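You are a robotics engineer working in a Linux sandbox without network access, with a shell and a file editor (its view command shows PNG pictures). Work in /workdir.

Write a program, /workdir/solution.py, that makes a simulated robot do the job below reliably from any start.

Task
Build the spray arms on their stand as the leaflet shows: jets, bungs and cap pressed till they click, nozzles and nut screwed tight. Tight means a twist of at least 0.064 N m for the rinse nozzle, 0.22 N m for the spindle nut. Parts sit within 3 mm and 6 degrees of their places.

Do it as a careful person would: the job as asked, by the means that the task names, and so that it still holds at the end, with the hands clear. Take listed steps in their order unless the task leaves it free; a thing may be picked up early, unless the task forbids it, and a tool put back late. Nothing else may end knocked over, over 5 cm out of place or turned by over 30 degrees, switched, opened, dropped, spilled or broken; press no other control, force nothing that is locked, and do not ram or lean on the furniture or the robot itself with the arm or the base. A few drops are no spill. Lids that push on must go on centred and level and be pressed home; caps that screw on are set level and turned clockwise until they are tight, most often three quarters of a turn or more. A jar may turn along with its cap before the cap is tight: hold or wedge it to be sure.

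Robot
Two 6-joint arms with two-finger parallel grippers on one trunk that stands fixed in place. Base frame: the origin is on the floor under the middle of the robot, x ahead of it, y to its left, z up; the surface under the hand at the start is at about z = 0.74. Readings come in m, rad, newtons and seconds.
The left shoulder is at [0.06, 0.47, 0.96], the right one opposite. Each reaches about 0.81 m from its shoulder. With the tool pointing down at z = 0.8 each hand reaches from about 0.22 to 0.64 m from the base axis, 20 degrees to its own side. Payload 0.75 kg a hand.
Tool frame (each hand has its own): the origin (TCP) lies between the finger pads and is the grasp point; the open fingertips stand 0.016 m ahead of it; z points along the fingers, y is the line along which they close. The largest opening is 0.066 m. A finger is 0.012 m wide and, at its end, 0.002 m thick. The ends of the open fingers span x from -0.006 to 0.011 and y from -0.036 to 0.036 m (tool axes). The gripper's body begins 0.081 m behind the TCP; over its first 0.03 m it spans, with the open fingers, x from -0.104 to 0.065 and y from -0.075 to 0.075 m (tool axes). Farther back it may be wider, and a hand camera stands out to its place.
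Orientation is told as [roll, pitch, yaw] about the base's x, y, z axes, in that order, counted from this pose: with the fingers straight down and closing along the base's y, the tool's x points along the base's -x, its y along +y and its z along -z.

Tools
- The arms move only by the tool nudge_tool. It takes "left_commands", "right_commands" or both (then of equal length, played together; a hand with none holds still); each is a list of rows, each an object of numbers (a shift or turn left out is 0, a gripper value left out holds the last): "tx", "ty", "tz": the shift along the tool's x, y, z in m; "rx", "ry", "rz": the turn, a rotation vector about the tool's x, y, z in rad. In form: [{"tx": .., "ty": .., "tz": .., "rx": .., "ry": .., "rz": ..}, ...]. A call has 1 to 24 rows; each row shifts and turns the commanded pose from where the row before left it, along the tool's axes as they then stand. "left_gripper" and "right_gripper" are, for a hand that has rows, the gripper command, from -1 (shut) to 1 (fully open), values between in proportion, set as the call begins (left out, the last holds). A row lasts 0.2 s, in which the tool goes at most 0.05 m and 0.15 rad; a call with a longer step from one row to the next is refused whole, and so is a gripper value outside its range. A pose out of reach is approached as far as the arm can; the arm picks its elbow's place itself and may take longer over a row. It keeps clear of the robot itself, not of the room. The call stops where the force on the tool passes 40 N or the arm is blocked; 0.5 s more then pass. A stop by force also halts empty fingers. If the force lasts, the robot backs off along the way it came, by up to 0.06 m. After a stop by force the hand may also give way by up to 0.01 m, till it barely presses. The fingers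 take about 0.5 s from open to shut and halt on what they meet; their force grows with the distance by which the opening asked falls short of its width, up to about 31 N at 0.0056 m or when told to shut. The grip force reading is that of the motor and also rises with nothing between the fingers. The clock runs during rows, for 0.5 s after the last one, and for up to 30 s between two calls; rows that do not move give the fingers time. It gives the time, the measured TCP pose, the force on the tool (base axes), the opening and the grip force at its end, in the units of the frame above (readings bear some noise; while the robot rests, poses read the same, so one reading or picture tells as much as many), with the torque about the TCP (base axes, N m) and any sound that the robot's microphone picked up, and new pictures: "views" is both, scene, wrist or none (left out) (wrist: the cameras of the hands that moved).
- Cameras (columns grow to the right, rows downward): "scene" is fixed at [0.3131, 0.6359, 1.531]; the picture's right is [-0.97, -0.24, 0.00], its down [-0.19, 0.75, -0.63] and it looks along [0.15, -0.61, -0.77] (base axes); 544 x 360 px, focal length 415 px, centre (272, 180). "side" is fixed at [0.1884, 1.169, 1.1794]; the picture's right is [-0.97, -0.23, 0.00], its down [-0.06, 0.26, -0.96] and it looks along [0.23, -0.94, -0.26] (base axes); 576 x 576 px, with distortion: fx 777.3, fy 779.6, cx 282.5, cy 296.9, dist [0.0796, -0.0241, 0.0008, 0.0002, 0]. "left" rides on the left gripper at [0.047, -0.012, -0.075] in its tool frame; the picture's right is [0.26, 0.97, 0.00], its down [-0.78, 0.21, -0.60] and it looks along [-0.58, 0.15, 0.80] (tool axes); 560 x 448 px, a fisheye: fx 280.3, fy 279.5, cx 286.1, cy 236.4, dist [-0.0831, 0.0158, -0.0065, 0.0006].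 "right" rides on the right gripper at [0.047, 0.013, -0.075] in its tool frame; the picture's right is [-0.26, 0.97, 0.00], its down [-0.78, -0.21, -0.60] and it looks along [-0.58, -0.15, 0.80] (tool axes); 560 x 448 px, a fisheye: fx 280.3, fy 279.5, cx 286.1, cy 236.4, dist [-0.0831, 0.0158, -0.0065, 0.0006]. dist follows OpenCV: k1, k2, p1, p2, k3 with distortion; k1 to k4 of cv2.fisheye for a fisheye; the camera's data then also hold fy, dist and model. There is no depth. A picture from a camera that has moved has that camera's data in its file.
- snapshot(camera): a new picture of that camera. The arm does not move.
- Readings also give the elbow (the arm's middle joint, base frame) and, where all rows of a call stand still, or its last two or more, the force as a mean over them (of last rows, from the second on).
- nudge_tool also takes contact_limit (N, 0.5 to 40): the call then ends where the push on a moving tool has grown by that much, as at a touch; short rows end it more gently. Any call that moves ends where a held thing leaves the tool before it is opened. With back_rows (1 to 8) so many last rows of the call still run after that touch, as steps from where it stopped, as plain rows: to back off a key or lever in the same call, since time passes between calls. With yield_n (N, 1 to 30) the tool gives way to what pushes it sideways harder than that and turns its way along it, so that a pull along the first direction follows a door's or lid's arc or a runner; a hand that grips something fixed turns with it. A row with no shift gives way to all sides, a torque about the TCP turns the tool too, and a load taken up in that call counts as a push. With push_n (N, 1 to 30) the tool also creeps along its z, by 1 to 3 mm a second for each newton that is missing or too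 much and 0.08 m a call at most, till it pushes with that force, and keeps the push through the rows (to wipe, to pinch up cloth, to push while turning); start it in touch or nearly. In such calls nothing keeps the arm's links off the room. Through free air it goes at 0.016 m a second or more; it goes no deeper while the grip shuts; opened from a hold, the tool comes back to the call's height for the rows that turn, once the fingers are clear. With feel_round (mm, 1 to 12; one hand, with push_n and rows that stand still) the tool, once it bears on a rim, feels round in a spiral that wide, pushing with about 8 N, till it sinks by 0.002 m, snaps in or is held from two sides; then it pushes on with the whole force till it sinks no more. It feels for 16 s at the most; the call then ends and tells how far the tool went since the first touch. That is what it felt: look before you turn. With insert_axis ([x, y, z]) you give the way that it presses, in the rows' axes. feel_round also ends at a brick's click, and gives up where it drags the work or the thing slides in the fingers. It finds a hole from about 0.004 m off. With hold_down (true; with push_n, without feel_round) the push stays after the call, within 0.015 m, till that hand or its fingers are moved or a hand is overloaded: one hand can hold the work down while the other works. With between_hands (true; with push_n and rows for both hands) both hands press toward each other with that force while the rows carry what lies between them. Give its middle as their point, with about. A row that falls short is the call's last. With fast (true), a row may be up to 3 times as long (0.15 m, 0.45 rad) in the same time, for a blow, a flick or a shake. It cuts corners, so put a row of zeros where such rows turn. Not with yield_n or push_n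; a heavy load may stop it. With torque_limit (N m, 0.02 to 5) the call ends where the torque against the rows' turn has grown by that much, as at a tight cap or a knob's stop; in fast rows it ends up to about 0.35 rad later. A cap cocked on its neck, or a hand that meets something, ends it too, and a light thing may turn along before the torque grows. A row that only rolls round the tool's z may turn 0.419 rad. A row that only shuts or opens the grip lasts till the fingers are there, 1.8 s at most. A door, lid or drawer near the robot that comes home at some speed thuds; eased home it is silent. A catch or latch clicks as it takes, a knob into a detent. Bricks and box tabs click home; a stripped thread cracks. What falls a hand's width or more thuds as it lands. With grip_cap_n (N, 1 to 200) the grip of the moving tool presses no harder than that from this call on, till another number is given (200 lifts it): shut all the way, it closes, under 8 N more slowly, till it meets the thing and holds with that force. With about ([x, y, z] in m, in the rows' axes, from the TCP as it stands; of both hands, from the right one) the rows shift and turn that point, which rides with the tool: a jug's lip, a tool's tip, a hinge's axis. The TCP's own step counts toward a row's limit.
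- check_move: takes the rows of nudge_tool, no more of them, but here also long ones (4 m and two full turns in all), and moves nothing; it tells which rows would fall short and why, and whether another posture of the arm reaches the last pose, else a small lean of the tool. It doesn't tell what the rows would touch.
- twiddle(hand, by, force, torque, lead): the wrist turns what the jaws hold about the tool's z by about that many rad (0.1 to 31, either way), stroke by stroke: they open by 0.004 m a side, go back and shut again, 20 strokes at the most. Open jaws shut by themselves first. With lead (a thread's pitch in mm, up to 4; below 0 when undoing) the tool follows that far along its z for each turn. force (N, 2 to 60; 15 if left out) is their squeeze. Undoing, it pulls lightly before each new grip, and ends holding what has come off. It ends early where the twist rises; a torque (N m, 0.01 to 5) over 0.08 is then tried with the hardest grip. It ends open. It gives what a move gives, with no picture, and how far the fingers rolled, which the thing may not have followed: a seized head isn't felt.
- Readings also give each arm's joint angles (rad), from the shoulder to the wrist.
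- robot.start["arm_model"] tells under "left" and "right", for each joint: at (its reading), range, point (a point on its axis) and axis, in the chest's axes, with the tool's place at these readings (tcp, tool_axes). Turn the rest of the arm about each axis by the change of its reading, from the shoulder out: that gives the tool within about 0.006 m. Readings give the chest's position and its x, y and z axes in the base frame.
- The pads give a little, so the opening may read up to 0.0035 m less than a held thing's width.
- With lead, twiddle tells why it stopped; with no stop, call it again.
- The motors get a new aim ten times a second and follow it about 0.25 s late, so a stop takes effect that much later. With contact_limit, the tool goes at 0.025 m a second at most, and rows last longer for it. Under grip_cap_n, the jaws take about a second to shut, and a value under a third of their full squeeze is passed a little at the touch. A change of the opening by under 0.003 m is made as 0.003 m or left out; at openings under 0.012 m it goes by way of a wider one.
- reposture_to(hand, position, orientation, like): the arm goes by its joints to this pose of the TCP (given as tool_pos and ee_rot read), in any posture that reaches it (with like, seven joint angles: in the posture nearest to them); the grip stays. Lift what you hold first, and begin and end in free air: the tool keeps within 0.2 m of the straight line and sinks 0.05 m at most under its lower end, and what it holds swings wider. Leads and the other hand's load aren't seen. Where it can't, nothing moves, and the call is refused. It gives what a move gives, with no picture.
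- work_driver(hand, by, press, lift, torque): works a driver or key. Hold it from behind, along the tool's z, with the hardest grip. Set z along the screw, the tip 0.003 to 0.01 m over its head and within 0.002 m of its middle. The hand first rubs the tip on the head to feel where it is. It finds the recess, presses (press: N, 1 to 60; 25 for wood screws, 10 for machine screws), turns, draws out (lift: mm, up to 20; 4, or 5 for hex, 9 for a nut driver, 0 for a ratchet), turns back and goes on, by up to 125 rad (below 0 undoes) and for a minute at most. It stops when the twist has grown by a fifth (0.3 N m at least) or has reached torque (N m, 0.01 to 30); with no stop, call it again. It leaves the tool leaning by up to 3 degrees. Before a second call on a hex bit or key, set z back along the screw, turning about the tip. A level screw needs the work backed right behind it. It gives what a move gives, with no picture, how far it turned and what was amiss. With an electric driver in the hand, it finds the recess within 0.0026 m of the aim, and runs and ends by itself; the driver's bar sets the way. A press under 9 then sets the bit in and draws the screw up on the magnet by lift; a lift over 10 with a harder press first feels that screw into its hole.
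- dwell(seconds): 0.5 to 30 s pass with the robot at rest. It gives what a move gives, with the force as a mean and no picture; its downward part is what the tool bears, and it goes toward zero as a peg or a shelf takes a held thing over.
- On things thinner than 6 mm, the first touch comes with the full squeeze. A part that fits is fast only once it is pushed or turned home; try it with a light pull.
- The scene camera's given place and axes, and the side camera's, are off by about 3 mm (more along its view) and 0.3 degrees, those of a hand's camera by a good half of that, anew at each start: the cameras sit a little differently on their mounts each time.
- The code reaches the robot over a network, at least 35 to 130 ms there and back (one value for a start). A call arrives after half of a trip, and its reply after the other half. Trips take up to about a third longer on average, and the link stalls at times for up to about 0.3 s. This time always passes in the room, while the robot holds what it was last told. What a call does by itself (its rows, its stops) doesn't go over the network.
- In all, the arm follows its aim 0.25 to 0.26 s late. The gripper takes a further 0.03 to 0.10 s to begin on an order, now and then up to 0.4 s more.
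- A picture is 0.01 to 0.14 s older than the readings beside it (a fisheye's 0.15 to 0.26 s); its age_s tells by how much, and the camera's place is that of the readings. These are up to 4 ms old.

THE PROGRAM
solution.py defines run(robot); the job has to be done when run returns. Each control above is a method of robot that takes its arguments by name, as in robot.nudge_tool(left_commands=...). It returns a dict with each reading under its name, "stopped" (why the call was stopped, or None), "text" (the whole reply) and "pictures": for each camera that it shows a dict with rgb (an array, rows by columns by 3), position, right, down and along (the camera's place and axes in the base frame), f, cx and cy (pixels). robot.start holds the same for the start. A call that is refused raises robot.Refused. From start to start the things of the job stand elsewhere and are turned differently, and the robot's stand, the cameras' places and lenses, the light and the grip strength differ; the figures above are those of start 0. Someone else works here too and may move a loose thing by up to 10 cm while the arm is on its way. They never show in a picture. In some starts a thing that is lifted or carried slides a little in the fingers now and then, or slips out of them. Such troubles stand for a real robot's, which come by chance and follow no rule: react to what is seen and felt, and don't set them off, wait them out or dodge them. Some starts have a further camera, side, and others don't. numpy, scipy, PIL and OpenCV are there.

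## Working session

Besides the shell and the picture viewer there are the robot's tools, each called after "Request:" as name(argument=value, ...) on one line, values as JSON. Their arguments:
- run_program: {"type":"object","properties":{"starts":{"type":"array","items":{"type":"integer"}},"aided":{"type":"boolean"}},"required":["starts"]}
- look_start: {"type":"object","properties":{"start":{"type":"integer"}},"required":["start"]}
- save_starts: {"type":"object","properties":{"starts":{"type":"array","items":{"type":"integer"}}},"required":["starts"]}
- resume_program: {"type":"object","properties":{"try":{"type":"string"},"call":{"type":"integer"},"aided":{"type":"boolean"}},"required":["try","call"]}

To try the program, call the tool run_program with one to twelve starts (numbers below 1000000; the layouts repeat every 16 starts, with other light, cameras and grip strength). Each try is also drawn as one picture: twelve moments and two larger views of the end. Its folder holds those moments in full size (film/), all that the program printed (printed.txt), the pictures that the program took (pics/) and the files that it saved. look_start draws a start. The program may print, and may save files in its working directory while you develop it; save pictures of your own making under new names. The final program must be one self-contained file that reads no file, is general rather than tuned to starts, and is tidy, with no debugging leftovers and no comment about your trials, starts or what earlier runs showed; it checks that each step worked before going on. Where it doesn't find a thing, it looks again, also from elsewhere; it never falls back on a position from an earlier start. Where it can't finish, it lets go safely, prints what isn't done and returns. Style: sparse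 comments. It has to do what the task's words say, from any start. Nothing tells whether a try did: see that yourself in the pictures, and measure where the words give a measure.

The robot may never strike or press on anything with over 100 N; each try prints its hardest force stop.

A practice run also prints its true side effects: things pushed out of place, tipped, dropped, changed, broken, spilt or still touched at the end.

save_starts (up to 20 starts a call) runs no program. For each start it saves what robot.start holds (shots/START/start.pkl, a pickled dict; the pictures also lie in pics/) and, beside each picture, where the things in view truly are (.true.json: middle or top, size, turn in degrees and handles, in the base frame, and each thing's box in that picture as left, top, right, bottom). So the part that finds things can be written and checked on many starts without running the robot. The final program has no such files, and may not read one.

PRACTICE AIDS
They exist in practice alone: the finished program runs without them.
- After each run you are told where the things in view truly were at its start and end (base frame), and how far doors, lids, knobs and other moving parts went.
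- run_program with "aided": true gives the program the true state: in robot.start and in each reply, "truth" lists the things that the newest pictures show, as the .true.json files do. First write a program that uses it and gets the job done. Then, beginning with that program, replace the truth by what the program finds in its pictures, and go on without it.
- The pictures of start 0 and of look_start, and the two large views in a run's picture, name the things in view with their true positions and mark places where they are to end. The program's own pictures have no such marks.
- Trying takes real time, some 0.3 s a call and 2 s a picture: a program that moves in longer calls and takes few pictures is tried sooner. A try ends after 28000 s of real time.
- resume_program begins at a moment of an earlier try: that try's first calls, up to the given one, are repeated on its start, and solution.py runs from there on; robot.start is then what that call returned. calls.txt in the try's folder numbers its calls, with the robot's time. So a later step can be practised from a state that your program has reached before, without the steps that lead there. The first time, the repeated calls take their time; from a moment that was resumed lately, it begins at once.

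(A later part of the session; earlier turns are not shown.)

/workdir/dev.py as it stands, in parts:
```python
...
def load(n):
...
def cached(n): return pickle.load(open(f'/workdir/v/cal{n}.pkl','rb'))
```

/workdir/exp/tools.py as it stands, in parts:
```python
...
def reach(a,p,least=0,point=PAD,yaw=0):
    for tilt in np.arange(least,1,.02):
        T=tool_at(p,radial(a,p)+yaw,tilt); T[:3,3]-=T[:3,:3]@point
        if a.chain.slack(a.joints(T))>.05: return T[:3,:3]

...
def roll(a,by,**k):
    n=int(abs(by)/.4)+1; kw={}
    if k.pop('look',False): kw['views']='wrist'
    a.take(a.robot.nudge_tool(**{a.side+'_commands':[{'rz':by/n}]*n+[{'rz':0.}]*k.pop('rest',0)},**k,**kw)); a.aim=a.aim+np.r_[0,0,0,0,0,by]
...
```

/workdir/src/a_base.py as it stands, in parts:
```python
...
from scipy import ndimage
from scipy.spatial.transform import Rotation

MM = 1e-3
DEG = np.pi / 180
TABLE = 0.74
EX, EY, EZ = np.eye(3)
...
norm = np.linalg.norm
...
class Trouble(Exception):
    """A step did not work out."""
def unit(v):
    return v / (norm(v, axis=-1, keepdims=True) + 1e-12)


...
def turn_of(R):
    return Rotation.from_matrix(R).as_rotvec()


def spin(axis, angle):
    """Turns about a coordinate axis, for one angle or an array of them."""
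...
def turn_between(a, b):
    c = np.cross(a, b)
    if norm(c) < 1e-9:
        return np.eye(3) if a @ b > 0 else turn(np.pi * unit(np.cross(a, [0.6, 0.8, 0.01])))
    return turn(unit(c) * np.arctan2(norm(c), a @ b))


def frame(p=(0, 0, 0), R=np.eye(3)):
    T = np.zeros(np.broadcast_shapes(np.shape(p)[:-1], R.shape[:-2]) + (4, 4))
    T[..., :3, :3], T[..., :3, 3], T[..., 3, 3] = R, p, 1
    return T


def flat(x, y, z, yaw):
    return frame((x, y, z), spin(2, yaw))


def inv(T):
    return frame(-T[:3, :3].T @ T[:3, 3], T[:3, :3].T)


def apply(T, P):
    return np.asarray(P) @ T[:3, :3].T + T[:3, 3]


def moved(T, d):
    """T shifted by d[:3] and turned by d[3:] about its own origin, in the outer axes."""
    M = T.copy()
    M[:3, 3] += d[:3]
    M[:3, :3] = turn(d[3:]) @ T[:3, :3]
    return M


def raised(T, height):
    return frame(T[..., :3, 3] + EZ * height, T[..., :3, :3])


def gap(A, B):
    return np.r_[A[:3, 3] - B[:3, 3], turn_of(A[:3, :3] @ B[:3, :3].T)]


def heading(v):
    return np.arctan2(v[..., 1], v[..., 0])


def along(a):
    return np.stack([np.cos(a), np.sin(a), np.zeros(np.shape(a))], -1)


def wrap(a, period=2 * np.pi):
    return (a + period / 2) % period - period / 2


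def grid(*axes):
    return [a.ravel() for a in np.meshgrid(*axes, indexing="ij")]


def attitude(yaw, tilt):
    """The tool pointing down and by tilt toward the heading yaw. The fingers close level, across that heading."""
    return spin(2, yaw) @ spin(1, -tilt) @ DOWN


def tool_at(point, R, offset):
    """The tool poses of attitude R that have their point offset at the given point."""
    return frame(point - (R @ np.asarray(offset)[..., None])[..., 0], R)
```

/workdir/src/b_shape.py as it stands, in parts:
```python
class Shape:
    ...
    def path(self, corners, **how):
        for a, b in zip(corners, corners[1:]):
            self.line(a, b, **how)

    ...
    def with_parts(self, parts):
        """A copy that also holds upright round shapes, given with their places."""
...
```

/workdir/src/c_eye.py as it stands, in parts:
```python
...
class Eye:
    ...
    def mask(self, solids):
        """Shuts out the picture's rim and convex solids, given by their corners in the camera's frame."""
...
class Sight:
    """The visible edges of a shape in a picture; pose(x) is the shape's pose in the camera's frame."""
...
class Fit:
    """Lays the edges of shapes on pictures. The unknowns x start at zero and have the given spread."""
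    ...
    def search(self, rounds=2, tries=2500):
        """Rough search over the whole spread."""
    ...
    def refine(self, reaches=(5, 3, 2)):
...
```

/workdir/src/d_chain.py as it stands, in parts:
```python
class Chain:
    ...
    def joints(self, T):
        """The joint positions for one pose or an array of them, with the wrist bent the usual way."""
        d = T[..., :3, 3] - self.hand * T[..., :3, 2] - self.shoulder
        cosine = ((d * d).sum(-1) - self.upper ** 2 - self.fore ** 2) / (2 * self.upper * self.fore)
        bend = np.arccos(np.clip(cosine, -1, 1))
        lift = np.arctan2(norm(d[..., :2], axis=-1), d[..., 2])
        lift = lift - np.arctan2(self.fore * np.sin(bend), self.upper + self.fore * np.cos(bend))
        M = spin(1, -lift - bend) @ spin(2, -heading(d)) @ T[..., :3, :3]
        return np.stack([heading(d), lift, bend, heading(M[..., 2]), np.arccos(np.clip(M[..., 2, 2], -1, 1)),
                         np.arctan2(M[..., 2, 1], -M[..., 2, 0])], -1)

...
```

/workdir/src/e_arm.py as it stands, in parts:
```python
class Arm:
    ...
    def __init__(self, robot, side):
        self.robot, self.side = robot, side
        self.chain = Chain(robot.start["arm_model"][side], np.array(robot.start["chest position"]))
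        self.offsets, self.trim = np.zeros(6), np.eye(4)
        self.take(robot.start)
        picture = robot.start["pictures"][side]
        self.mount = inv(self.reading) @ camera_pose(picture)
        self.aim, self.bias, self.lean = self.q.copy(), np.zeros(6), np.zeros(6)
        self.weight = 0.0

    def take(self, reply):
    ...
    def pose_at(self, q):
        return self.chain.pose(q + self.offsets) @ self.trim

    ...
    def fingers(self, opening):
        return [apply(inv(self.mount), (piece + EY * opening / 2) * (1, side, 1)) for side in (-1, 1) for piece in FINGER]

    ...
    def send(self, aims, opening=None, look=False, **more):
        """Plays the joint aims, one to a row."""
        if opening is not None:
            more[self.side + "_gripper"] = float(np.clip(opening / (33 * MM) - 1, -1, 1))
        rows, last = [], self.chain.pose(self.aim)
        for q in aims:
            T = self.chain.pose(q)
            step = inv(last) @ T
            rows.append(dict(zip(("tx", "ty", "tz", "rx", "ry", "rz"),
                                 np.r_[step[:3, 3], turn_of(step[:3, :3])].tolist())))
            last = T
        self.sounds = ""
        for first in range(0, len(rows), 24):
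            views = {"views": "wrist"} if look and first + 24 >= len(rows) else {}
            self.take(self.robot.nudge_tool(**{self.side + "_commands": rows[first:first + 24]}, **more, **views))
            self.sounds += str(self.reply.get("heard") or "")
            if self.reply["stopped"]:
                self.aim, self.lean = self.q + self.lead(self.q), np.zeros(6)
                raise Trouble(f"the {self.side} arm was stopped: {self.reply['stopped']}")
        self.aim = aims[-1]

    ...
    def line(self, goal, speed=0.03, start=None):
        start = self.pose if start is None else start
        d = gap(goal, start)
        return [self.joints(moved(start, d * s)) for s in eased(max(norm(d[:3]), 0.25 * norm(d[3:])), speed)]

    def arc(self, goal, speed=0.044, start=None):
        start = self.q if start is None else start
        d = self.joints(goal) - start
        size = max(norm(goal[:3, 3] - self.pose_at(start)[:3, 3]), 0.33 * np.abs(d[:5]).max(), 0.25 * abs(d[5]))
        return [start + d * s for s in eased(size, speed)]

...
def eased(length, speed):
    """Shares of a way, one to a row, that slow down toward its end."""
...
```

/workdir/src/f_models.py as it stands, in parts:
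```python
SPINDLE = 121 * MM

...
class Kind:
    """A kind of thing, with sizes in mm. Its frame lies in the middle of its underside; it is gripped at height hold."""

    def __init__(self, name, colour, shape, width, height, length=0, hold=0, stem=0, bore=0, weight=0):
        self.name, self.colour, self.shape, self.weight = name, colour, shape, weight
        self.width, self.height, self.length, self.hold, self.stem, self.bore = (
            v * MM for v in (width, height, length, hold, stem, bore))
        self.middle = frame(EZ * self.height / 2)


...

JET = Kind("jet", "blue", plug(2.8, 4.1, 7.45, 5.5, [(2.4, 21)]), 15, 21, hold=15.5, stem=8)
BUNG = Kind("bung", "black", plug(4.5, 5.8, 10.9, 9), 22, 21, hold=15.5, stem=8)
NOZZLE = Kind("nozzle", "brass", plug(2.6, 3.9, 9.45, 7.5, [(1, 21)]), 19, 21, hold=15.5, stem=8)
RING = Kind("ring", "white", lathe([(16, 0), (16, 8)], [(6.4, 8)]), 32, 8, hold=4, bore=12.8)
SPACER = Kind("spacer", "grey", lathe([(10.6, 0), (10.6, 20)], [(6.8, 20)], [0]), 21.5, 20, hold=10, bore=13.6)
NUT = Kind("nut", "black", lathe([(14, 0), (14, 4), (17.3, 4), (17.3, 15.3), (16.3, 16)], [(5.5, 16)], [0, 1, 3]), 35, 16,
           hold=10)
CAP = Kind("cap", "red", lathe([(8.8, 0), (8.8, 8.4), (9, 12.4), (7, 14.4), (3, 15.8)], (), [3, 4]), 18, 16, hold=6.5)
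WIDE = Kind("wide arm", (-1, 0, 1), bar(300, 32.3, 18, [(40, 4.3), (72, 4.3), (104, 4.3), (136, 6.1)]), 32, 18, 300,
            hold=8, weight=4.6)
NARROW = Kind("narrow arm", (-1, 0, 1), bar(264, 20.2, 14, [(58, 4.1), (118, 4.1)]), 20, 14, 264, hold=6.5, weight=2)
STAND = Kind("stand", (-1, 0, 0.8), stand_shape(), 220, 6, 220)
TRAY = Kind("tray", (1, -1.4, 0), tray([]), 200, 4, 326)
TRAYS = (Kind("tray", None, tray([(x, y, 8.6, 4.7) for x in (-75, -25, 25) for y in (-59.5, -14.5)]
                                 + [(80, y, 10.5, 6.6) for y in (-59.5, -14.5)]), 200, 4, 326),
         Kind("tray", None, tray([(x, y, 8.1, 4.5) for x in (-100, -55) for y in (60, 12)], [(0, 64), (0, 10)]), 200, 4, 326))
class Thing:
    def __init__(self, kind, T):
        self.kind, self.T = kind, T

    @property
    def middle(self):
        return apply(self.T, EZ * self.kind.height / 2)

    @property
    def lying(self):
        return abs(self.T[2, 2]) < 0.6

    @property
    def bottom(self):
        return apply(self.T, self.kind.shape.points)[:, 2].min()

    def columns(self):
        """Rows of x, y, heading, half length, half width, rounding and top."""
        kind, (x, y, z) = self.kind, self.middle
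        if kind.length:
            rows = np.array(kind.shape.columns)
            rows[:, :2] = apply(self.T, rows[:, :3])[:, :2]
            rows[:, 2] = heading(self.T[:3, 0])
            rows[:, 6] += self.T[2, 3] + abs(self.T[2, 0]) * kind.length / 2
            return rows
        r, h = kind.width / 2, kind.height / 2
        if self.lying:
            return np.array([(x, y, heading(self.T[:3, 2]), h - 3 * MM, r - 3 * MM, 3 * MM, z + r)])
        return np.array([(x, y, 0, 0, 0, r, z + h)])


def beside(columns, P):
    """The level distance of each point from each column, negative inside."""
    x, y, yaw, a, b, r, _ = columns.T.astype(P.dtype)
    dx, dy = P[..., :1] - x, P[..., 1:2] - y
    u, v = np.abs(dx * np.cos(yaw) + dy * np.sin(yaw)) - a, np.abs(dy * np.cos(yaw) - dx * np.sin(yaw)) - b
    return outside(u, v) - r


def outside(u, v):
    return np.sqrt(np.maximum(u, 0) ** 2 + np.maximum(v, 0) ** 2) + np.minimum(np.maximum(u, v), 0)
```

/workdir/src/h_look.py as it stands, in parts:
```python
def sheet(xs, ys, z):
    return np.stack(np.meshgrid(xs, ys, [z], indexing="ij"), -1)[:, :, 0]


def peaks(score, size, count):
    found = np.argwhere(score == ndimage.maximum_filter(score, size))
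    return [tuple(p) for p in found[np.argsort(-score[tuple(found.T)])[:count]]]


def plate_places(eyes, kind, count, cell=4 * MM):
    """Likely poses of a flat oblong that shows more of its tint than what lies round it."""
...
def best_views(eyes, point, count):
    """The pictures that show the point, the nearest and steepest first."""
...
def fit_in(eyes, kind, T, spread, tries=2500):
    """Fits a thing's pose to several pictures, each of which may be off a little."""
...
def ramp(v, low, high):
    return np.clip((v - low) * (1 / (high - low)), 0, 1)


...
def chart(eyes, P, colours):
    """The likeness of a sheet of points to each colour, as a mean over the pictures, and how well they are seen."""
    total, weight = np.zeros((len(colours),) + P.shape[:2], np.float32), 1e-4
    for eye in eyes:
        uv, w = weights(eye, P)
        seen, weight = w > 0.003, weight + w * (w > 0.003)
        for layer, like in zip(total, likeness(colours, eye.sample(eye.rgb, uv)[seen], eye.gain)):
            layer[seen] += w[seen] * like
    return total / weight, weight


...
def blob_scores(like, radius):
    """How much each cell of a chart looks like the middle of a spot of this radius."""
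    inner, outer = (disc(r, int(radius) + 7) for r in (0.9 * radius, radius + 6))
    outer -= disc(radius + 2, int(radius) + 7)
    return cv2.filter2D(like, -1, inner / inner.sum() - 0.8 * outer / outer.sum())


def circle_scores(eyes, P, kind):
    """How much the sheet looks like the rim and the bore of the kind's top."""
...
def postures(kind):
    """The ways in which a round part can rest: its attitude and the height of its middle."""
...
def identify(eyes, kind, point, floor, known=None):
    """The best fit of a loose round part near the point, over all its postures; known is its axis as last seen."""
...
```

```bash
cd /workdir && cp -r src old/src_ctx3 && python3 - <<'E'
import re
def sub(f,a,b,n=1):
    s=open(f).read(); assert a in s,(f,a); open(f,'w').write(s.replace(a,b) if n==0 else s.replace(a,b,n))
sub('src/d_chain.py',"bend = np.arccos(np.clip(cosine, -1, 1))","bend = np.maximum(np.arccos(np.clip(cosine, -1, 1)), self.LOW[2])")
sub('src/d_chain.py','"""The joint positions for one pose or an array of them, with the wrist bent the usual way."""','"""The joint positions for one pose or an array of them. A pose that is too far off is drawn in."""')
sub('src/e_arm.py',"        self.weight = 0.0\n","        self.weight, self.sounds, self.gain = 0.0, \"\", np.ones(3, np.float32)\n")
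sub('src/e_arm.py','        self.sounds = ""\n        for first','        for first')
sub('src/e_arm.py','''        start = self.pose if start is None else start
        d = gap(goal, start)
        return [self.joints(moved(start, d * s)) for s in eased(max(norm(d[:3]), 0.25 * norm(d[3:])), speed)]
''','''        path = [self.q if start is None else start]
        first = self.pose_at(path[0])
        d = gap(goal, first)
        for s in eased(max(norm(d[:3]), 0.25 * norm(d[3:])), speed):
            path.append(path[-1] + wrap(self.joints(moved(first, d * s)) - path[-1]))
        return list(np.clip(path[1:], self.chain.LOW - 0.1, self.chain.HIGH + 0.1))
''')
sub('src/h_look.py','eye.gain','eye.arm.gain',0)
sub('src/f_models.py','''    """A kind of thing, with sizes in mm. Its frame lies in the middle of its underside; it is gripped at height hold."""

    def __init__(self, name, colour, shape, width, height, length=0, hold=0, stem=0, bore=0, weight=0):
        self.name, self.colour, self.shape, self.weight = name, colour, shape, weight
        self.width, self.height, self.length, self.hold, self.stem, self.bore = (
            v * MM for v in (width, height, length, hold, stem, bore))
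''','''    """A kind of thing, with sizes in mm and its frame in the middle of its underside.

    It is gripped at the height hold, and sits higher by loose until it is pressed till it clicks (N) or screwed tight (N m).
    """

    def __init__(self, name, colour, shape, width, height, length=0, hold=0, stem=0, bore=0, squeeze=7, loose=0, pitch=0,
                 weight=0, click=0, tight=0):
        self.name, self.colour, self.shape, self.weight, self.click, self.tight = name, colour, shape, weight, click, tight
        self.width, self.height, self.length, self.hold, self.stem, self.bore, self.squeeze, self.loose, self.pitch = (
            v * MM for v in (width, height, length, hold, stem, bore, squeeze, loose, pitch))
''')
sub('src/f_models.py','15, 21, hold=15.5, stem=8)','15, 21, hold=15.5, stem=8, loose=1.4, click=20)')
sub('src/f_models.py','22, 21, hold=15.5, stem=8)','22, 21, hold=15.5, stem=8, loose=1.4, click=20)')
sub('src/f_models.py','19, 21, hold=15.5, stem=8)','19, 21, hold=15.5, stem=8, loose=2.8, pitch=1,\n              tight=0.064)')
sub('src/f_models.py','           hold=10)','           hold=10, squeeze=6, loose=9.5, pitch=1.6, tight=0.22)')
sub('src/f_models.py','18, 16, hold=6.5)','18, 16, hold=6.5,\n           squeeze=3.6, loose=1, click=11)')
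sub('src/f_models.py','SPINDLE = 121 * MM','SPINDLE, SPINDLE_STEP = 121 * MM, 91.3 * MM')
sub('src/f_models.py','''    def __init__(self, kind, T):
        self.kind, self.T = kind, T
''','''    """A thing and its pose. trust is 0 where that is a guess, 1 where it was seen from afar and 2 from close by."""

    def __init__(self, kind, T, trust=1):
        self.kind, self.T, self.trust = kind, T, trust
''')
sub('src/f_models.py','''    def columns(self):
        """Rows''','''    @property
    def level_axis(self):
        """Its axis as it would be on a level floor."""
        return along(heading(self.T[:3, 2])) if self.lying else EZ * np.sign(self.T[2, 2])

    def rested(self):
        """The same thing, set level if it nearly is."""
        R = turn_between(self.T[:3, 2], self.level_axis)
        if norm(turn_of(R)) > 0.1:
            return self
        return Thing(self.kind, frame(self.middle, R @ self.T[:3, :3]) @ inv(self.kind.middle), self.trust)

    def columns(self):
        """Rows''')
E
cat > src/i_world.py <<'E'
class Goal:
    """A part's place on the stand: on the spindle, or in a hole of the bar that is its carrier."""

    def __init__(self, kind, z, yaw=0.0, x=0, carrier=None):
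        self.kind, self.carrier = kind, carrier
        self.local = flat(x * MM, 0, z * MM, yaw)
        self.entry = kind.stem if carrier else SPINDLE - z * MM
        self.filled, self.done, self.proud = False, False, 0.0


def leaflet():
    wide, narrow = Goal(WIDE, 32), Goal(NARROW, 70, np.pi / 2)
    return [[Goal(RING, 24)], [wide],
            [Goal(JET, 10, x=k * x, carrier=wide) for x in (40, 72, 104) for k in (-1, 1)],
            [Goal(BUNG, 10, x=k * 136, carrier=wide) for k in (-1, 1)],
            [Goal(SPACER, 50)], [narrow],
            [Goal(NOZZLE, 6, x=k * x, carrier=narrow) for x in (58, 118) for k in (-1, 1)],
            [Goal(RING, 84)], [Goal(NUT, 92)], [Goal(CAP, 111)]]


def hand_balls(opening, held=None):
    """Balls (x, y, z, radius in the tool's frame) that enclose the fingers, the gripper's body and what is held."""
    finger = [(x, side * (y + opening / 2 / MM), z, r) for side in (-1, 1) for z, y, r, xs in (
        (14.6, 1.1, 1.1, (-0.5, 3.4, 7.3)), (10, 2.4, 2.3, (-1.5, 3.3, 8)), (3, 4.4, 3.5, (-3, 2.5, 8)),
        (-6, 7, 5, (-5, 1.5, 8)), (-18, 10.5, 7.5, (-8, 0.5, 9)), (-34, 14.5, 10, (-13, -1, 11)),
        (-52, 15, 11, (-18, -1, 16)), (-70, 15, 11, (-18, -1, 16))) for x in xs]
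    body = [(x, y, -91, 14) for x in np.linspace(-96, 57, 8) for y in np.linspace(-67, 67, 7)]
    balls = np.array(finger + body + [(47, -12, -80, 14), (47, 12, -80, 14), (0, 0, -150, 60), (0, 0, -200, 60)]) * MM
    if held:
        kind = held.kind
        xs = np.linspace(-0.5, 0.5, 15 if kind.length else 1) * kind.length
        centres = apply(held.T, np.outer(xs, EX) + EZ * kind.height / 2)
        balls = np.vstack([balls, np.c_[centres, 0.55 * max(kind.width, kind.height) + 0.1 * np.abs(xs)]])
    return balls


class World:
    """What is known of the table and the things on it."""

    CELL = 4 * MM
    XS, YS = np.arange(0.1, 0.95, CELL), np.arange(-0.75, 0.75, CELL)

    def __init__(self):
        self.stand, self.trays, self.loose, self.phantoms = None, [], [], []
        self.steps = leaflet()
        self.goals = [goal for step in self.steps for goal in step]
        self.inland = self.leeway = np.ones((len(self.XS), len(self.YS)), np.float32)

    def pose(self, goal):
        return (self.pose(goal.carrier) if goal.carrier else self.stand.T) @ goal.local

    def seated(self, goal):
        return Thing(goal.kind, raised(self.pose(goal), goal.proud))

    def columns(self, without=None):
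        things = [self.stand] + self.trays + [self.seated(g) for g in self.goals if g.filled] + self.loose
        return np.vstack([np.zeros((0, 7))] + [t.columns() for t in things if t and t is not without])

    def floor(self, P, kind=None):
        """The height of the table, tray or plate, or of a ring's peg."""
        columns = np.vstack([thing.columns() for thing in [self.stand] + self.trays])
        broad = (columns[:, 4] > 50 * MM) | ((columns[:, 5] == 13 * MM) & (kind is RING))
        return np.where(beside(columns[broad], P) < 0, columns[broad, 6], TABLE).max(-1)

    def lookup(self, chart, P):
        i, j = (np.clip(np.round((P[..., k] - v[0]) / self.CELL), 0, len(v) - 1).astype(int)
                for k, v in enumerate((self.XS, self.YS)))
        return chart[i, j]

    def map_table(self, eyes):
        """Charts how far each spot lies from the end of the bare table, and from what stands on its far side."""
        P = sheet(self.XS, self.YS, TABLE)
        (wood,), seen = chart(eyes, P, ["wood"])
        ours = beside(np.vstack([t.columns()[:1] for t in [self.stand] + self.trays]), P).min(-1) < 8 * MM
        other = ndimage.binary_opening(np.pad(((wood < 0.55) | (seen < 0.003)) & ~ours, 6, "edge"), np.ones((11, 11)))
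        other = other[6:-6, 6:-6]
        tall = other & (P[..., 0] > 0.58) & (np.abs(P[..., 1]) < 0.4) | (P[..., 0] > 0.9)
        self.inland, self.leeway = ((ndimage.distance_transform_edt(~m) - ndimage.distance_transform_edt(m)) * self.CELL
                                    for m in (other, tall))

    def clearance(self, T, balls, without=None):
        """The least gap between the balls, at each of the tool poses, and anything else."""
        C = (balls[:, :3] @ T[:, :3, :3].transpose(0, 2, 1) + T[:, None, :3, 3] + EZ * 2 * MM).astype(np.float32)
        radius, height = np.broadcast_to(np.float32(balls[:, 3]), C.shape[:2]), C[..., 2] - TABLE
        gaps = np.minimum(height, self.lookup(self.leeway, C) + 0.3 * height + 10 * MM) - radius
        columns = self.columns(without)
        for column in columns[beside(columns, T[:, :3, 3]).min(0, initial=1) < 0.25]:
            near = C[..., 2] - radius < column[6] + 25 * MM
            P = C[near]
            gaps[near] = np.minimum(gaps[near], outside(beside(column[None], P)[:, 0], P[:, 2] - column[6]) - radius[near])
        return gaps.min(1)

    def shade(self, eye):
        """Masks the fingers, and all that stands higher than a loose part."""
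        solids = eye.arm.fingers(eye.opening)
        for x, y, yaw, a, b, r, top in self.columns():
            if top > TABLE + 33 * MM:
                corners = np.stack(grid((-a - r, a + r), (-b - r, b + r), (TABLE + 25 * MM, top)), 1)
                C = apply(inv(eye.T) @ flat(x, y, 0, yaw), corners)
                solids += [C] * int(C[:, 2].min() > 5 * MM)
        eye.mask(solids)

    def fit_stand(self, eye, T, shift, sway=1.0, covers=(), without=None):
        """Fits the stand, with what is built on it, near the pose T. It may be off by shift, the camera by sway.

        The fit's frames are the poses of the stand and the bars as the arm finds them in its present posture.
        """
        filled = [g for g in self.goals if g.filled and g is not without]
        bars = [g for g in filled if g.kind.length]
        shapes = [kind.shape.with_parts((g.kind.shape, g.local[:3, 3] + EZ * g.proud) for g in filled
                                        if g.carrier is carrier and g not in bars)
                  for carrier, kind in [(None, STAND)] + [(g, g.kind) for g in bars]]

        def pose(x, k):
            S = inv(moved(eye.T, x[:6])) @ T @ flat(x[6], x[7], 0, x[8])
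            return S @ bars[k - 1].local @ flat(*x[5 + 4 * k:9 + 4 * k]) if k else S

        def others(x, k):
            return [(shape, pose(x, i)) for i, shape in enumerate(shapes) if i != k] + list(covers)

        sights = [Sight(eye, shape, lambda x, k=k: pose(x, k), lambda x, k=k: others(x, k)) for k, shape in enumerate(shapes)]
        spread = [2 * MM * sway] * 3 + [0.008 * sway] * 3 + [shift, shift, 6 * shift]
        fit = Fit(sights, spread + [0.5 * MM, 0.5 * MM, 1.2 * MM, 0.012] * len(bars)).search().refine()
        fit.T = T @ flat(fit.x[6], fit.x[7], 0, fit.x[8])
        fit.frames = {carrier: eye.T @ pose(fit.x, k) for k, carrier in enumerate([None] + bars)}
        fit.covers = others(fit.x, None)
        return fit

    def find_stand(self, eye, sway=1.0):
        """Its pose anywhere in the picture, turned the way nearest to how it last stood."""
        last = heading(self.stand.T[:3, 0]) if self.stand else 0.0
        fits = [self.fit_stand(eye, flat(*T[:3, 3], last + wrap(heading(T[:3, 0]) + k * np.pi / 2 - last, np.pi)),
                               5 * MM, sway) for T in plate_places([eye], STAND, 3) for k in (0, 1)]
        fit = max(fits, key=lambda fit: fit.share * (fit.count > 100))
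        return Thing(STAND, fit.T) if fit.share > 0.62 and fit.count > 100 else None

    def find_trays(self, eyes):
        def collars(views, kind, T):
            fit = fit_in(views, kind, T, (MM, MM, MM, 0.002, 0.002, 0.005), 600)
            return np.concatenate([s.hit[s.weight == 0.6] for s in fit.sights] + [[0]]).mean(), kind, fit.T

        found = []
        for T in plate_places(eyes, TRAY, 5):
            views = best_views(eyes, T[:3, 3], 3)
            rim = fit_in(views, TRAY, T, (4 * MM, 4 * MM, 2 * MM, 0.005, 0.005, 0.03))
            if rim.share > 0.72 and rim.count > 130 and all(norm(rim.T[:3, 3] - f[0][2][:3, 3]) > 0.15 for f in found):
                found.append([max((collars(views, kind, rim.T @ frame(R=spin(2, a))) for a in (0, np.pi)),
                                  key=lambda c: c[0]) for kind in TRAYS])
            if len(found) == 2:
                break
        best = max(([f[k] for f, k in zip(found, order)] for order in ((0, 1), (1, 0))), key=lambda c: sum(t[0] for t in c))
        if len(best) >= len(self.trays):
            self.trays = [Thing(kind, flat(*T[:2, 3], TABLE, heading(T[:3, 0]))) for _, kind, T in best]

    def find_bar(self, eyes, kind):
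        fits = [fit_in(best_views(eyes, T[:3, 3], 3), kind, raised(T, self.floor(T[:3, 3]) - TABLE),
                       (4 * MM, 4 * MM, 2 * MM, 0.02, 0.02, 0.03)) for T in plate_places(eyes, kind, 3)]
        fit = max(fits, key=lambda fit: fit.share * (fit.count > 150))
        return [Thing(kind, fit.T)] if fit.share > 0.75 and fit.count > 150 else []

    def find_round(self, eyes, kind, P, like, count):
        """Up to so many more parts of the kind on the sheet P; the doubtful ones come last."""
        allowed, found = self.lookup(self.inland, P) > 5 * MM, []
        for column in self.columns():
            if column[6] > TABLE + 17.5 * MM:
                allowed &= beside(column[None], np.float32(P))[..., 0] > 2 * MM
        charts = [lambda z=z: circle_scores(eyes, P + EZ * z * MM, kind) for z in {SPACER: [7], RING: [5, -5]}.get(kind, [])]
        for score in (make() for make in charts + [lambda: blob_scores(like, kind.width / 2 / (P[1, 0, 0] - P[0, 0, 0]))]):
            for p in peaks(score * allowed, 7, count + 4):
                sure = [part for _, part in found if part.trust]
                views = best_views(eyes, P[p], 3)
                if len(sure) == count:
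                    return sure
                if score[p] < 0.15 or not views or any(
                        norm((P[p] - t.middle)[:2]) < 0.45 * t.kind.width for t in sure + self.mistakes(kind)):
                    continue
                fit = identify(views, kind, P[p], self.floor(P[p], kind))
                part = Thing(kind, fit.T, int(credible(fit, kind))).rested()
                rivals = [t for _, t in found] + [t for t in self.loose if t.kind is kind]
                if credible(fit, kind, 0.15) and all(norm(part.middle - t.middle) > 0.7 * kind.width for t in rivals):
                    found.append((fit.score + part.trust, part))
        return [part for _, part in sorted(found, key=lambda f: -f[0])][:count]

    def mistakes(self, kind):
        return [thing for thing in self.phantoms if thing.kind is kind]

    def wanted(self, kind):
        return sum(g.kind is kind and not g.filled for g in self.goals)

    def find_parts(self, eyes):
        """Lists the loose parts anew."""
        self.loose = []
        for eye in eyes:
            self.shade(eye)
        for kind in (WIDE, NARROW):
            self.loose += self.find_bar(eyes, kind) if self.wanted(kind) else []
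        P = sheet(np.arange(0.2, 0.8, 1.5 * MM), np.arange(-0.62, 0.56, 1.5 * MM), TABLE + 14 * MM)
        kinds = [kind for kind in (JET, NOZZLE, CAP, NUT, BUNG, RING, SPACER) if self.wanted(kind)]
        for kind, like in zip(kinds, chart(eyes, P, [kind.colour for kind in kinds])[0]):
            self.loose += self.find_round(eyes, kind, P, like, self.wanted(kind))

    def find_again(self, eyes, part):
        """Replaces a loose part by what the pictures show at or near its place."""
        kind, (x, y, _) = part.kind, part.middle
        self.loose.remove(part)
        for eye in eyes:
            self.shade(eye)
        if kind.length:
            found = self.find_bar(eyes, kind)
        else:
            fit = identify(eyes, kind, part.middle, self.floor(part.middle, kind), part.T[:3, 2])
            found = [Thing(kind, fit.T).rested()]
            if not credible(fit, kind, 0.08) or any(norm(found[0].middle - t.middle) < 0.7 * kind.width for t in self.loose):
                steps = np.arange(-0.13, 0.13, 1.5 * MM)
                P = sheet(x + steps, y + steps, TABLE + 14 * MM)
                found = [t for t in self.find_round(eyes, kind, P, chart(eyes, P, [kind.colour])[0][0], 1) if t.trust]
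        self.loose += [Thing(kind, t.T, 2) for t in found]
        self.phantoms += [] if found else [part]


def credible(fit, kind, mercy=0.0):
    return fit.count > 25 and fit.share > 0.68 - mercy and fit.cover > (-0.4 if kind is SPACER else 0.15) - 2 * mercy
E
cat > src/j_plan.py <<'E'
PAD = np.array([3.4, 0, 12.2]) * MM
OPEN, PLAY, HOVER = 66 * MM, 8 * MM, 35 * MM
YAWS, TILTS = np.arange(-180, 180, 10) * DEG, np.arange(-60, 61, 5) * DEG
PITCHES = 72
REGRIP = 3.0


def ease(world, arm, T, opening, without=None, lift=HOVER):
    """What speaks against each of the tool poses: its lean, and a lack of room or of reach."""
    q = arm.joints(T)
    slack = np.minimum(arm.chain.slack(q), arm.chain.slack(arm.joints(raised(T, lift))))
    cost, able = np.full(len(T), np.inf), slack > 0.04
    room = world.clearance(T[able], hand_balls(opening), without) / (1.5 * MM)
    cost[able] = (np.where(room > -1, 3 * np.exp(-np.maximum(room, -1)), np.inf) + 0.03 / slack[able]
                  + 2 * np.arccos(np.clip(-T[able, 2, 2], -1, 1)) ** 2 + 0.02 * q[able, 5] ** 2)
    return cost


def way_to(world, arm, goal, balls):
    """Joint positions that lead up, across and down to the pose, no higher than is needed."""
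    ways = []
    for level in np.arange(min(arm.pose[2, 3], goal[2, 3]), 1.06, 0.02):
        up, over = (raised(T, max(level - T[2, 3], 0)) for T in (arm.pose, goal))
        rise = arm.line(up, 0.035) if level > arm.pose[2, 3] + MM else []
        across = arm.arc(over, start=(rise or [arm.q])[-1])
        poses = np.array([arm.pose_at(q) for q in np.linspace((rise or [arm.q])[-1], across[-1], 2 * len(across) + 2)])
        room = world.clearance(poses, balls).min() - 0.02 * len(across) * 0.03
        ways.append((room, rise + across + (arm.line(goal, 0.025, across[-1]) if level > goal[2, 3] + MM else [])))
        if room > 9 * MM:
            break
    return max(ways, key=lambda way: way[0])[1] if ways else arm.arc(goal)


def outlook(world, arm, point, offset, turned=0.0, tilt=0.1, high=False, held=None):
    """A free tool pose in which the point lies about at the offset, turned so far from facing away from the shoulder."""
    yaw, lean, scale = grid(np.arange(-3, 3.1, 0.1), np.arange(-0.5, 0.9, 0.05), (1, 1.3, 1.7, 2.3))
    R = attitude(heading(point - arm.chain.shoulder) + turned + yaw, lean)
    T = tool_at(point, R, np.outer(scale, offset))
    able = (arm.chain.slack(arm.joints(T)) > 0.12) & (((T[:, 2, 3] > 0.885) & (T[:, 0, 3] < 0.55)) | (not high))
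    T = T[able][np.argsort((yaw ** 2 + 4 * (lean - tilt) ** 2 + 3 * (scale - 1))[able])]
    for first in range(0, len(T), 200):
        some = T[first:first + 200]
        free = some[world.clearance(some, hand_balls(OPEN, held)) > 12 * MM]
        if len(free):
            return free[0]
    raise Trouble("there is no place to look from")


def grip_of(axis):
    """Numbers the ways of holding a part, by its axis in the tool's frame. The last two hold it by its ends."""
    pitch = np.round(np.arctan2(-axis[..., 0], -axis[..., 2]) * PITCHES / (2 * np.pi)).astype(int) % PITCHES
    return np.where(np.abs(axis[..., 1]) > 0.7, PITCHES + (axis[..., 1] > 0), pitch)


def span(kind, grip):
    return kind.height if grip >= PITCHES else kind.width


def pad_points(thing, tilt):
    """Where the pads take hold of the thing, with the fingertips clear of what it rests on."""
    point = np.tile(apply(thing.T, EZ * thing.kind.hold), (len(tilt), 1))
    support = thing.bottom + thing.kind.stem * (thing.T[2, 2] > 0.6)
    point[:, 2] = np.maximum(point[:, 2], support + (1.8 + 3.5 * np.cos(tilt) + 5 * np.abs(np.sin(tilt))) * MM)
    return point


def grasps(thing):
    """The tool poses that can hold the thing, and their grips' numbers."""
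    if thing.lying:
        yaws = heading(thing.T[:3, 2]) + np.arange(4) * np.pi / 2
    else:
        yaws = heading(thing.T[:3, 0]) + np.arange(2) * np.pi if thing.kind.length else YAWS
    yaw, tilt = grid(yaws, TILTS)
    R = turn_between(thing.level_axis, thing.T[:3, 2]) @ attitude(yaw, tilt)
    grips, point = grip_of(thing.T[:3, 2] @ R), pad_points(thing, tilt)
    point[grips >= PITCHES, :2] = thing.middle[:2]
    return tool_at(point, R, PAD), grips


class Station:
    """A pose in which a part rests, with each arm's best grasp of it there for each grip."""

    def __init__(self, world, arms, thing, lift=HOVER):
        self.thing, (self.tools, grips) = thing, grasps(thing)
        self.cost, self.choice = np.full((2, PITCHES + 2), np.inf), np.zeros((2, PITCHES + 2), int)
        for k, arm in enumerate(arms):
            cost = np.full(len(grips), np.inf)
            for some in filter(np.any, (grips < PITCHES, grips >= PITCHES)):
                cost[some] = ease(world, arm, self.tools[some], span(thing.kind, grips[some][0]) + PLAY, thing, lift)
            order = np.argsort(-cost)
            self.cost[k, grips[order]], self.choice[k, grips[order]] = cost[order], order
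        self.toll, self.way_in = self.cost.copy(), self.choice.copy()
        # a part may be laid down a little aslant
        for shift in (-3, -2, -1, 1, 2, 3) * bool(thing.lying):
            near = np.r_[np.roll(np.arange(PITCHES), shift), PITCHES, PITCHES + 1]
            better = self.cost[:, near] + 0.1 * shift ** 2 < self.toll
            self.toll[better] = self.cost[:, near][better] + 0.1 * shift ** 2
            self.way_in[better] = self.choice[:, near][better]


def legs(starts, ends):
    """The cost of taking a part from each station to each other, and the number of the best arm and grip for that."""
    total = np.array([s.cost.ravel() for s in starts])[:, None] + np.array([s.toll.ravel() for s in ends])
    return total.min(2), total.argmin(2)


def stopovers(world, arms, kind):
    """Stations on free spots, where a round part can be set down to be taken anew."""
    P = sheet(np.arange(0.24, 0.62, 0.008), np.arange(-0.5, 0.5, 0.008), TABLE).reshape(-1, 3)
    P[:, 2], columns = world.floor(P), world.columns()
    apart = beside(columns, P)
    room = np.where(columns[:, 4] > 50 * MM, np.abs(apart), apart).min(1)
    room = np.minimum(room, world.lookup(world.inland, P) - 20 * MM) - kind.width / 2
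    worth = 5 * np.minimum(room, 35 * MM) - 10 * (room < 10 * MM) + 0.04 * (P[:, 2] > TABLE)
    stations = []
    for x, y in ((0.38, 0.38), (0.4, 0.24), (0.3, 0.1), (0.3, -0.1), (0.4, -0.24), (0.38, -0.38)):
        k = (worth - np.hypot(P[:, 0] - x, P[:, 1] - y)).argmax()
        for R, height in postures(kind):
            if R[2, 2] > -0.5 and worth[k] > 0:
                stations.append(Station(world, arms, Thing(kind, frame(P[k] + EZ * height, R) @ inv(kind.middle), 0)))
                stations[-1].toll += 1.5 * (kind.stem > 0 and R[2, 2] > 0.5) + 20 * max(35 * MM - room[k], 0)
    return stations


def next_move(world, arms, parts, goals):
    """The arm, the part's station, the grip, and the goal or else the stopover to which to take it."""
    kind = goals[0].kind
    starts = [Station(world, arms, part) for part in parts]
    ends = [Station(world, arms, Thing(kind, world.pose(goal)), goal.entry + 12 * MM) for goal in goals]
    cost, how = legs(starts, ends)
    via = np.full(cost.shape, -1)
    if not kind.length and cost[linear_sum_assignment(np.minimum(cost, 99))].max() > REGRIP + 2:
        stops = stopovers(world, arms, kind)
        if stops:
            onward, between, (there, first) = legs(stops, ends)[0], legs(stops, stops)[0], legs(starts, stops)
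            for _ in range(2):
                onward = np.minimum(onward, (between[:, :, None] + REGRIP + onward).min(1))
            total = there[:, :, None] + REGRIP + onward
            via = np.where(total.min(1) < cost, total.argmin(1), -1)
            cost, how = np.minimum(cost, total.min(1)), np.where(via < 0, how, np.take_along_axis(first, via, 1))
    pair = min(zip(*linear_sum_assignment(np.minimum(cost, 99))), key=lambda pair: cost[pair])
    if cost[pair] == np.inf:
        return None
    k, grip = divmod(how[pair], PITCHES + 2)
    return arms[k], starts[pair[0]], grip, goals[pair[1]] if via[pair] < 0 else stops[via[pair]]


def best_stroke(world, arms, thing):
    """The arm, the tool's tilt, and the first and last heading of the stroke that turns the thing best."""
    options = []
    for arm in arms:
        for tilt in TILTS[np.abs(TILTS) < 0.9]:
            T = tool_at(pad_points(thing, np.array([tilt])), attitude(YAWS, tilt), PAD)
            q = arm.joints(T)
            good = (ease(world, arm, T, thing.kind.width + 1.4 * PLAY) < 2 * tilt ** 2 + 1.3) & (q[:, 4] > 0.4)
            linked = np.tile(good & np.roll(good, -1) & (np.abs(np.roll(q, -1, 0) - q).max(1) < 0.45), 2)
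            for run, in ndimage.find_objects(ndimage.label(linked)[0]):
                length = (run.stop - run.start) * 10 * DEG
                low = YAWS[run.start % len(YAWS)]
                options.append(((1 + 3 / length) * (1 + 2 * tilt ** 2), arm, tilt, low + length, low))
    if not options:
        raise Trouble(f"no hand can turn the {thing.kind.name}")
    return min(options, key=lambda option: option[0])[1:]


def strain(world, arms, S):
    """How far the tools would have to lean to build on the stand, at each of its poses S."""
    total = 0
    for goal in world.goals:
        kind, T = goal.kind, S @ inv(world.stand.T) @ world.pose(goal)
        parts = [part.middle for part in world.loose if part.kind is kind] or [world.stand.middle]
        offs = [(T[..., :3, 3] - arm.chain.shoulder) * (1, 1, 0) for arm in arms]
        leans = np.maximum(norm(offs, axis=-1) - 0.565, 0) / 0.21
        if kind.length:
            leans = leans / np.maximum(np.abs((unit(np.array(offs)) * T[..., :3, 0]).sum(-1)), 0.25)
        lean = leans[int(np.mean(parts, 0)[1] < 0)]
        total = total + np.minimum(lean ** 2 + 20 * np.maximum(lean - 0.62, 0) ** 2, 1.5 + 3 * leans.min(0) ** 2)
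        total = total + 3 * (kind.pitch > 0) * leans.min(0) ** 2 + 0.15 * ramp(world.lookup(world.inland, T[..., 3]), 0.01, -0.02)
    return total


def stand_room(world, S):
    """For poses of the stand: the plate's least gap to the things around, and to the loose parts alone."""
    side = np.linspace(-1, 1, 9)[:-1]
    rim = np.vstack([np.c_[side, np.ones(8), 0 * side] @ spin(2, k * np.pi / 2) for k in range(4)]) * STAND.width / 2
    P = np.float32(rim @ S[..., :3, :3].swapaxes(-1, -2) + S[..., None, :3, 3])
    room = np.minimum(world.lookup(world.inland, P) + 20 * MM, world.lookup(world.leeway, P)).min(-1)
    parts = np.ones(S.shape[:-2])
    for thing in world.trays + world.loose:
        if beside(world.stand.columns()[:1], thing.middle)[0] > 0:
            apart = beside(thing.columns()[:1], P).min((-2, -1))
            room = np.minimum(room, apart)
            parts = parts if thing in world.trays else np.minimum(parts, apart)
    return room, parts


def best_haul(world, arms):
    """The arm, and the first and last tool pose of the pull on a cradle that helps most; None if none helps."""
    def worth(S):
        room, parts = stand_room(world, S)
        return room, strain(world, arms, S) + 30 * np.maximum(35 * MM - parts, 0)

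    start, options = world.stand.T, []
    room, now = worth(start)
    shifts = np.stack(grid(np.arange(-0.18, 0.07, 0.012), np.arange(-0.12, 0.121, 0.012), [0]), 1)
    for k in range(4):
        handle = along(k * np.pi / 2) * 89.25 * MM + EZ * (55 if k % 2 else 22) * MM
        yaws, poses = np.full(len(shifts), heading(start[:3, 0])), []
        for share in np.arange(1, 7) / 6:
            # the stand trails its handle
            yaws = yaws + np.cross(spin(2, yaws) @ handle, shifts / 6)[:, 2] / 0.0275
            poses.append(tool_at(apply(start, handle) + shifts * share, spin(2, yaws), handle))
        rooms, costs = worth(np.array(poses))
        free = (rooms.min(0) > min(room - 2 * MM, 8 * MM)) & (rooms[-1] > min(room, 8 * MM))
        cost = np.where(free, costs[-1] + 2 * norm(shifts, axis=1) + 0.5 * np.abs(yaws - heading(start[:3, 0])), np.inf)
        grasp = tool_at(handle, attitude(*grid((k + np.array([-1, 1])) * np.pi / 2, TILTS[5:-5])), PAD)
        for arm in arms:
            first = ease(world, arm, start @ grasp, 30 * MM)
            last = poses[-1][:, None] @ grasp
            q = arm.joints(last)
            able = (arm.chain.slack(q) > 0.08) & (np.abs(q - arm.joints(start @ grasp)).max(-1) < 1.5)
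            total = np.where(able, cost[:, None] + 0.3 * first, np.inf)
            i, j = np.unravel_index(total.argmin(), total.shape)
            options.append((total[i, j], arm, start @ grasp[j], last[i, j]))
    best = min(options, key=lambda option: option[0])
    return best[1:] if best[0] < now - 0.25 else None
E
sed -i 's/^from scipy.spatial.transform import Rotation/from scipy.optimize import linear_sum_assignment\nfrom scipy.spatial.transform import Rotation/' src/a_base.py
cat > p1.py <<'E'
from dev import *
KINDS={k.name:k for k in(JET,BUNG,NOZZLE,RING,SPACER,NUT,CAP,WIDE,NARROW)}
def world(n):
    arms,eyes,scene,stand,trays,last,tr=cached(n); w=World(); w.stand=Thing(STAND,stand.T); w.trays=[Thing(TRAYS[int(t.T[1,3]<0)],t.T) for t in trays]
    loose,w.inland,w.leeway=pickle.load(open(f'v/w{n}.pkl','rb')); w.loose=[Thing(KINDS[k],T).rested() for k,T in loose]
    return w,arms
def show(S): return '(%d,%d,%d)'%(S[0,3]*1e3,S[1,3]*1e3,heading(S[:3,0])/DEG)
def tiltof(T): return round(np.arcsin(np.clip(-T[2,0],-1,1))/DEG)
def hauls(w,arms):
    s=show(w.stand.T)+' %.1f'%strain(w,arms,w.stand.T)
    for k in range(4):
        h=best_haul(w,arms)
        if not h: break
        a,T0,T1=h; w.stand.T=T1@inv(T0)@w.stand.T; s+=' -%s%d-> %s %.1f'%(a.side[0],tiltof(T0),show(w.stand.T),strain(w,arms,w.stand.T))
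    return s
if __name__=='__main__':
  for n in map(int,sys.argv[1:]):
    w,arms=world(n); t0=time.time(); print(n,hauls(w,arms),'%.1fs'%(time.time()-t0),flush=True)
E
python3 p1.py 0 1 2 3 4 5 6 7 8 9 10 11 12 13 14 15
```

```text
0 (379,-8,88) 1.3 -r0-> (330,9,84) 0.5 1.0s
1 (568,17,68) 22.6 -l-10-> (430,2,82) 2.7 0.8s
2 (471,30,85) 5.4 -l0-> (340,33,86) 0.5 1.0s
3 (497,-65,6) 10.4 -r0-> (341,-23,-5) 0.6 1.0s
4 (480,-85,34) 5.5 -r0-> (338,-38,8) 0.5 0.9s
5 (484,6,174) 5.6 -l0-> (340,18,174) 0.6 0.6s
6 (503,-13,118) 10.4 -r15-> (376,32,90) 1.1 0.6s
7 (471,-29,94) 6.4 -r0-> (339,4,85) 0.6 0.6s
8 (504,71,5) 8.7 -l0-> (394,33,11) 1.0 0.7s
9 (501,-17,8) 7.0 -r0-> (334,-4,1) 0.5 0.6s
10 (582,-17,90) 28.3 -r20-> (426,10,84) 2.7 0.6s
11 (494,-23,93) 8.4 -r5-> (326,-25,91) 0.8 0.6s
12 (537,-30,89) 14.4 -r5-> (380,-2,84) 1.2 0.6s
13 (515,-60,97) 10.7 -r0-> (347,-9,83) 0.6 1.0s
14 (482,-16,170) 6.4 -l10-> (361,-11,-158) 0.2 0.6s
15 (613,-91,85) 27.3 -r10-> (433,-69,84) 4.9 0.6s
```

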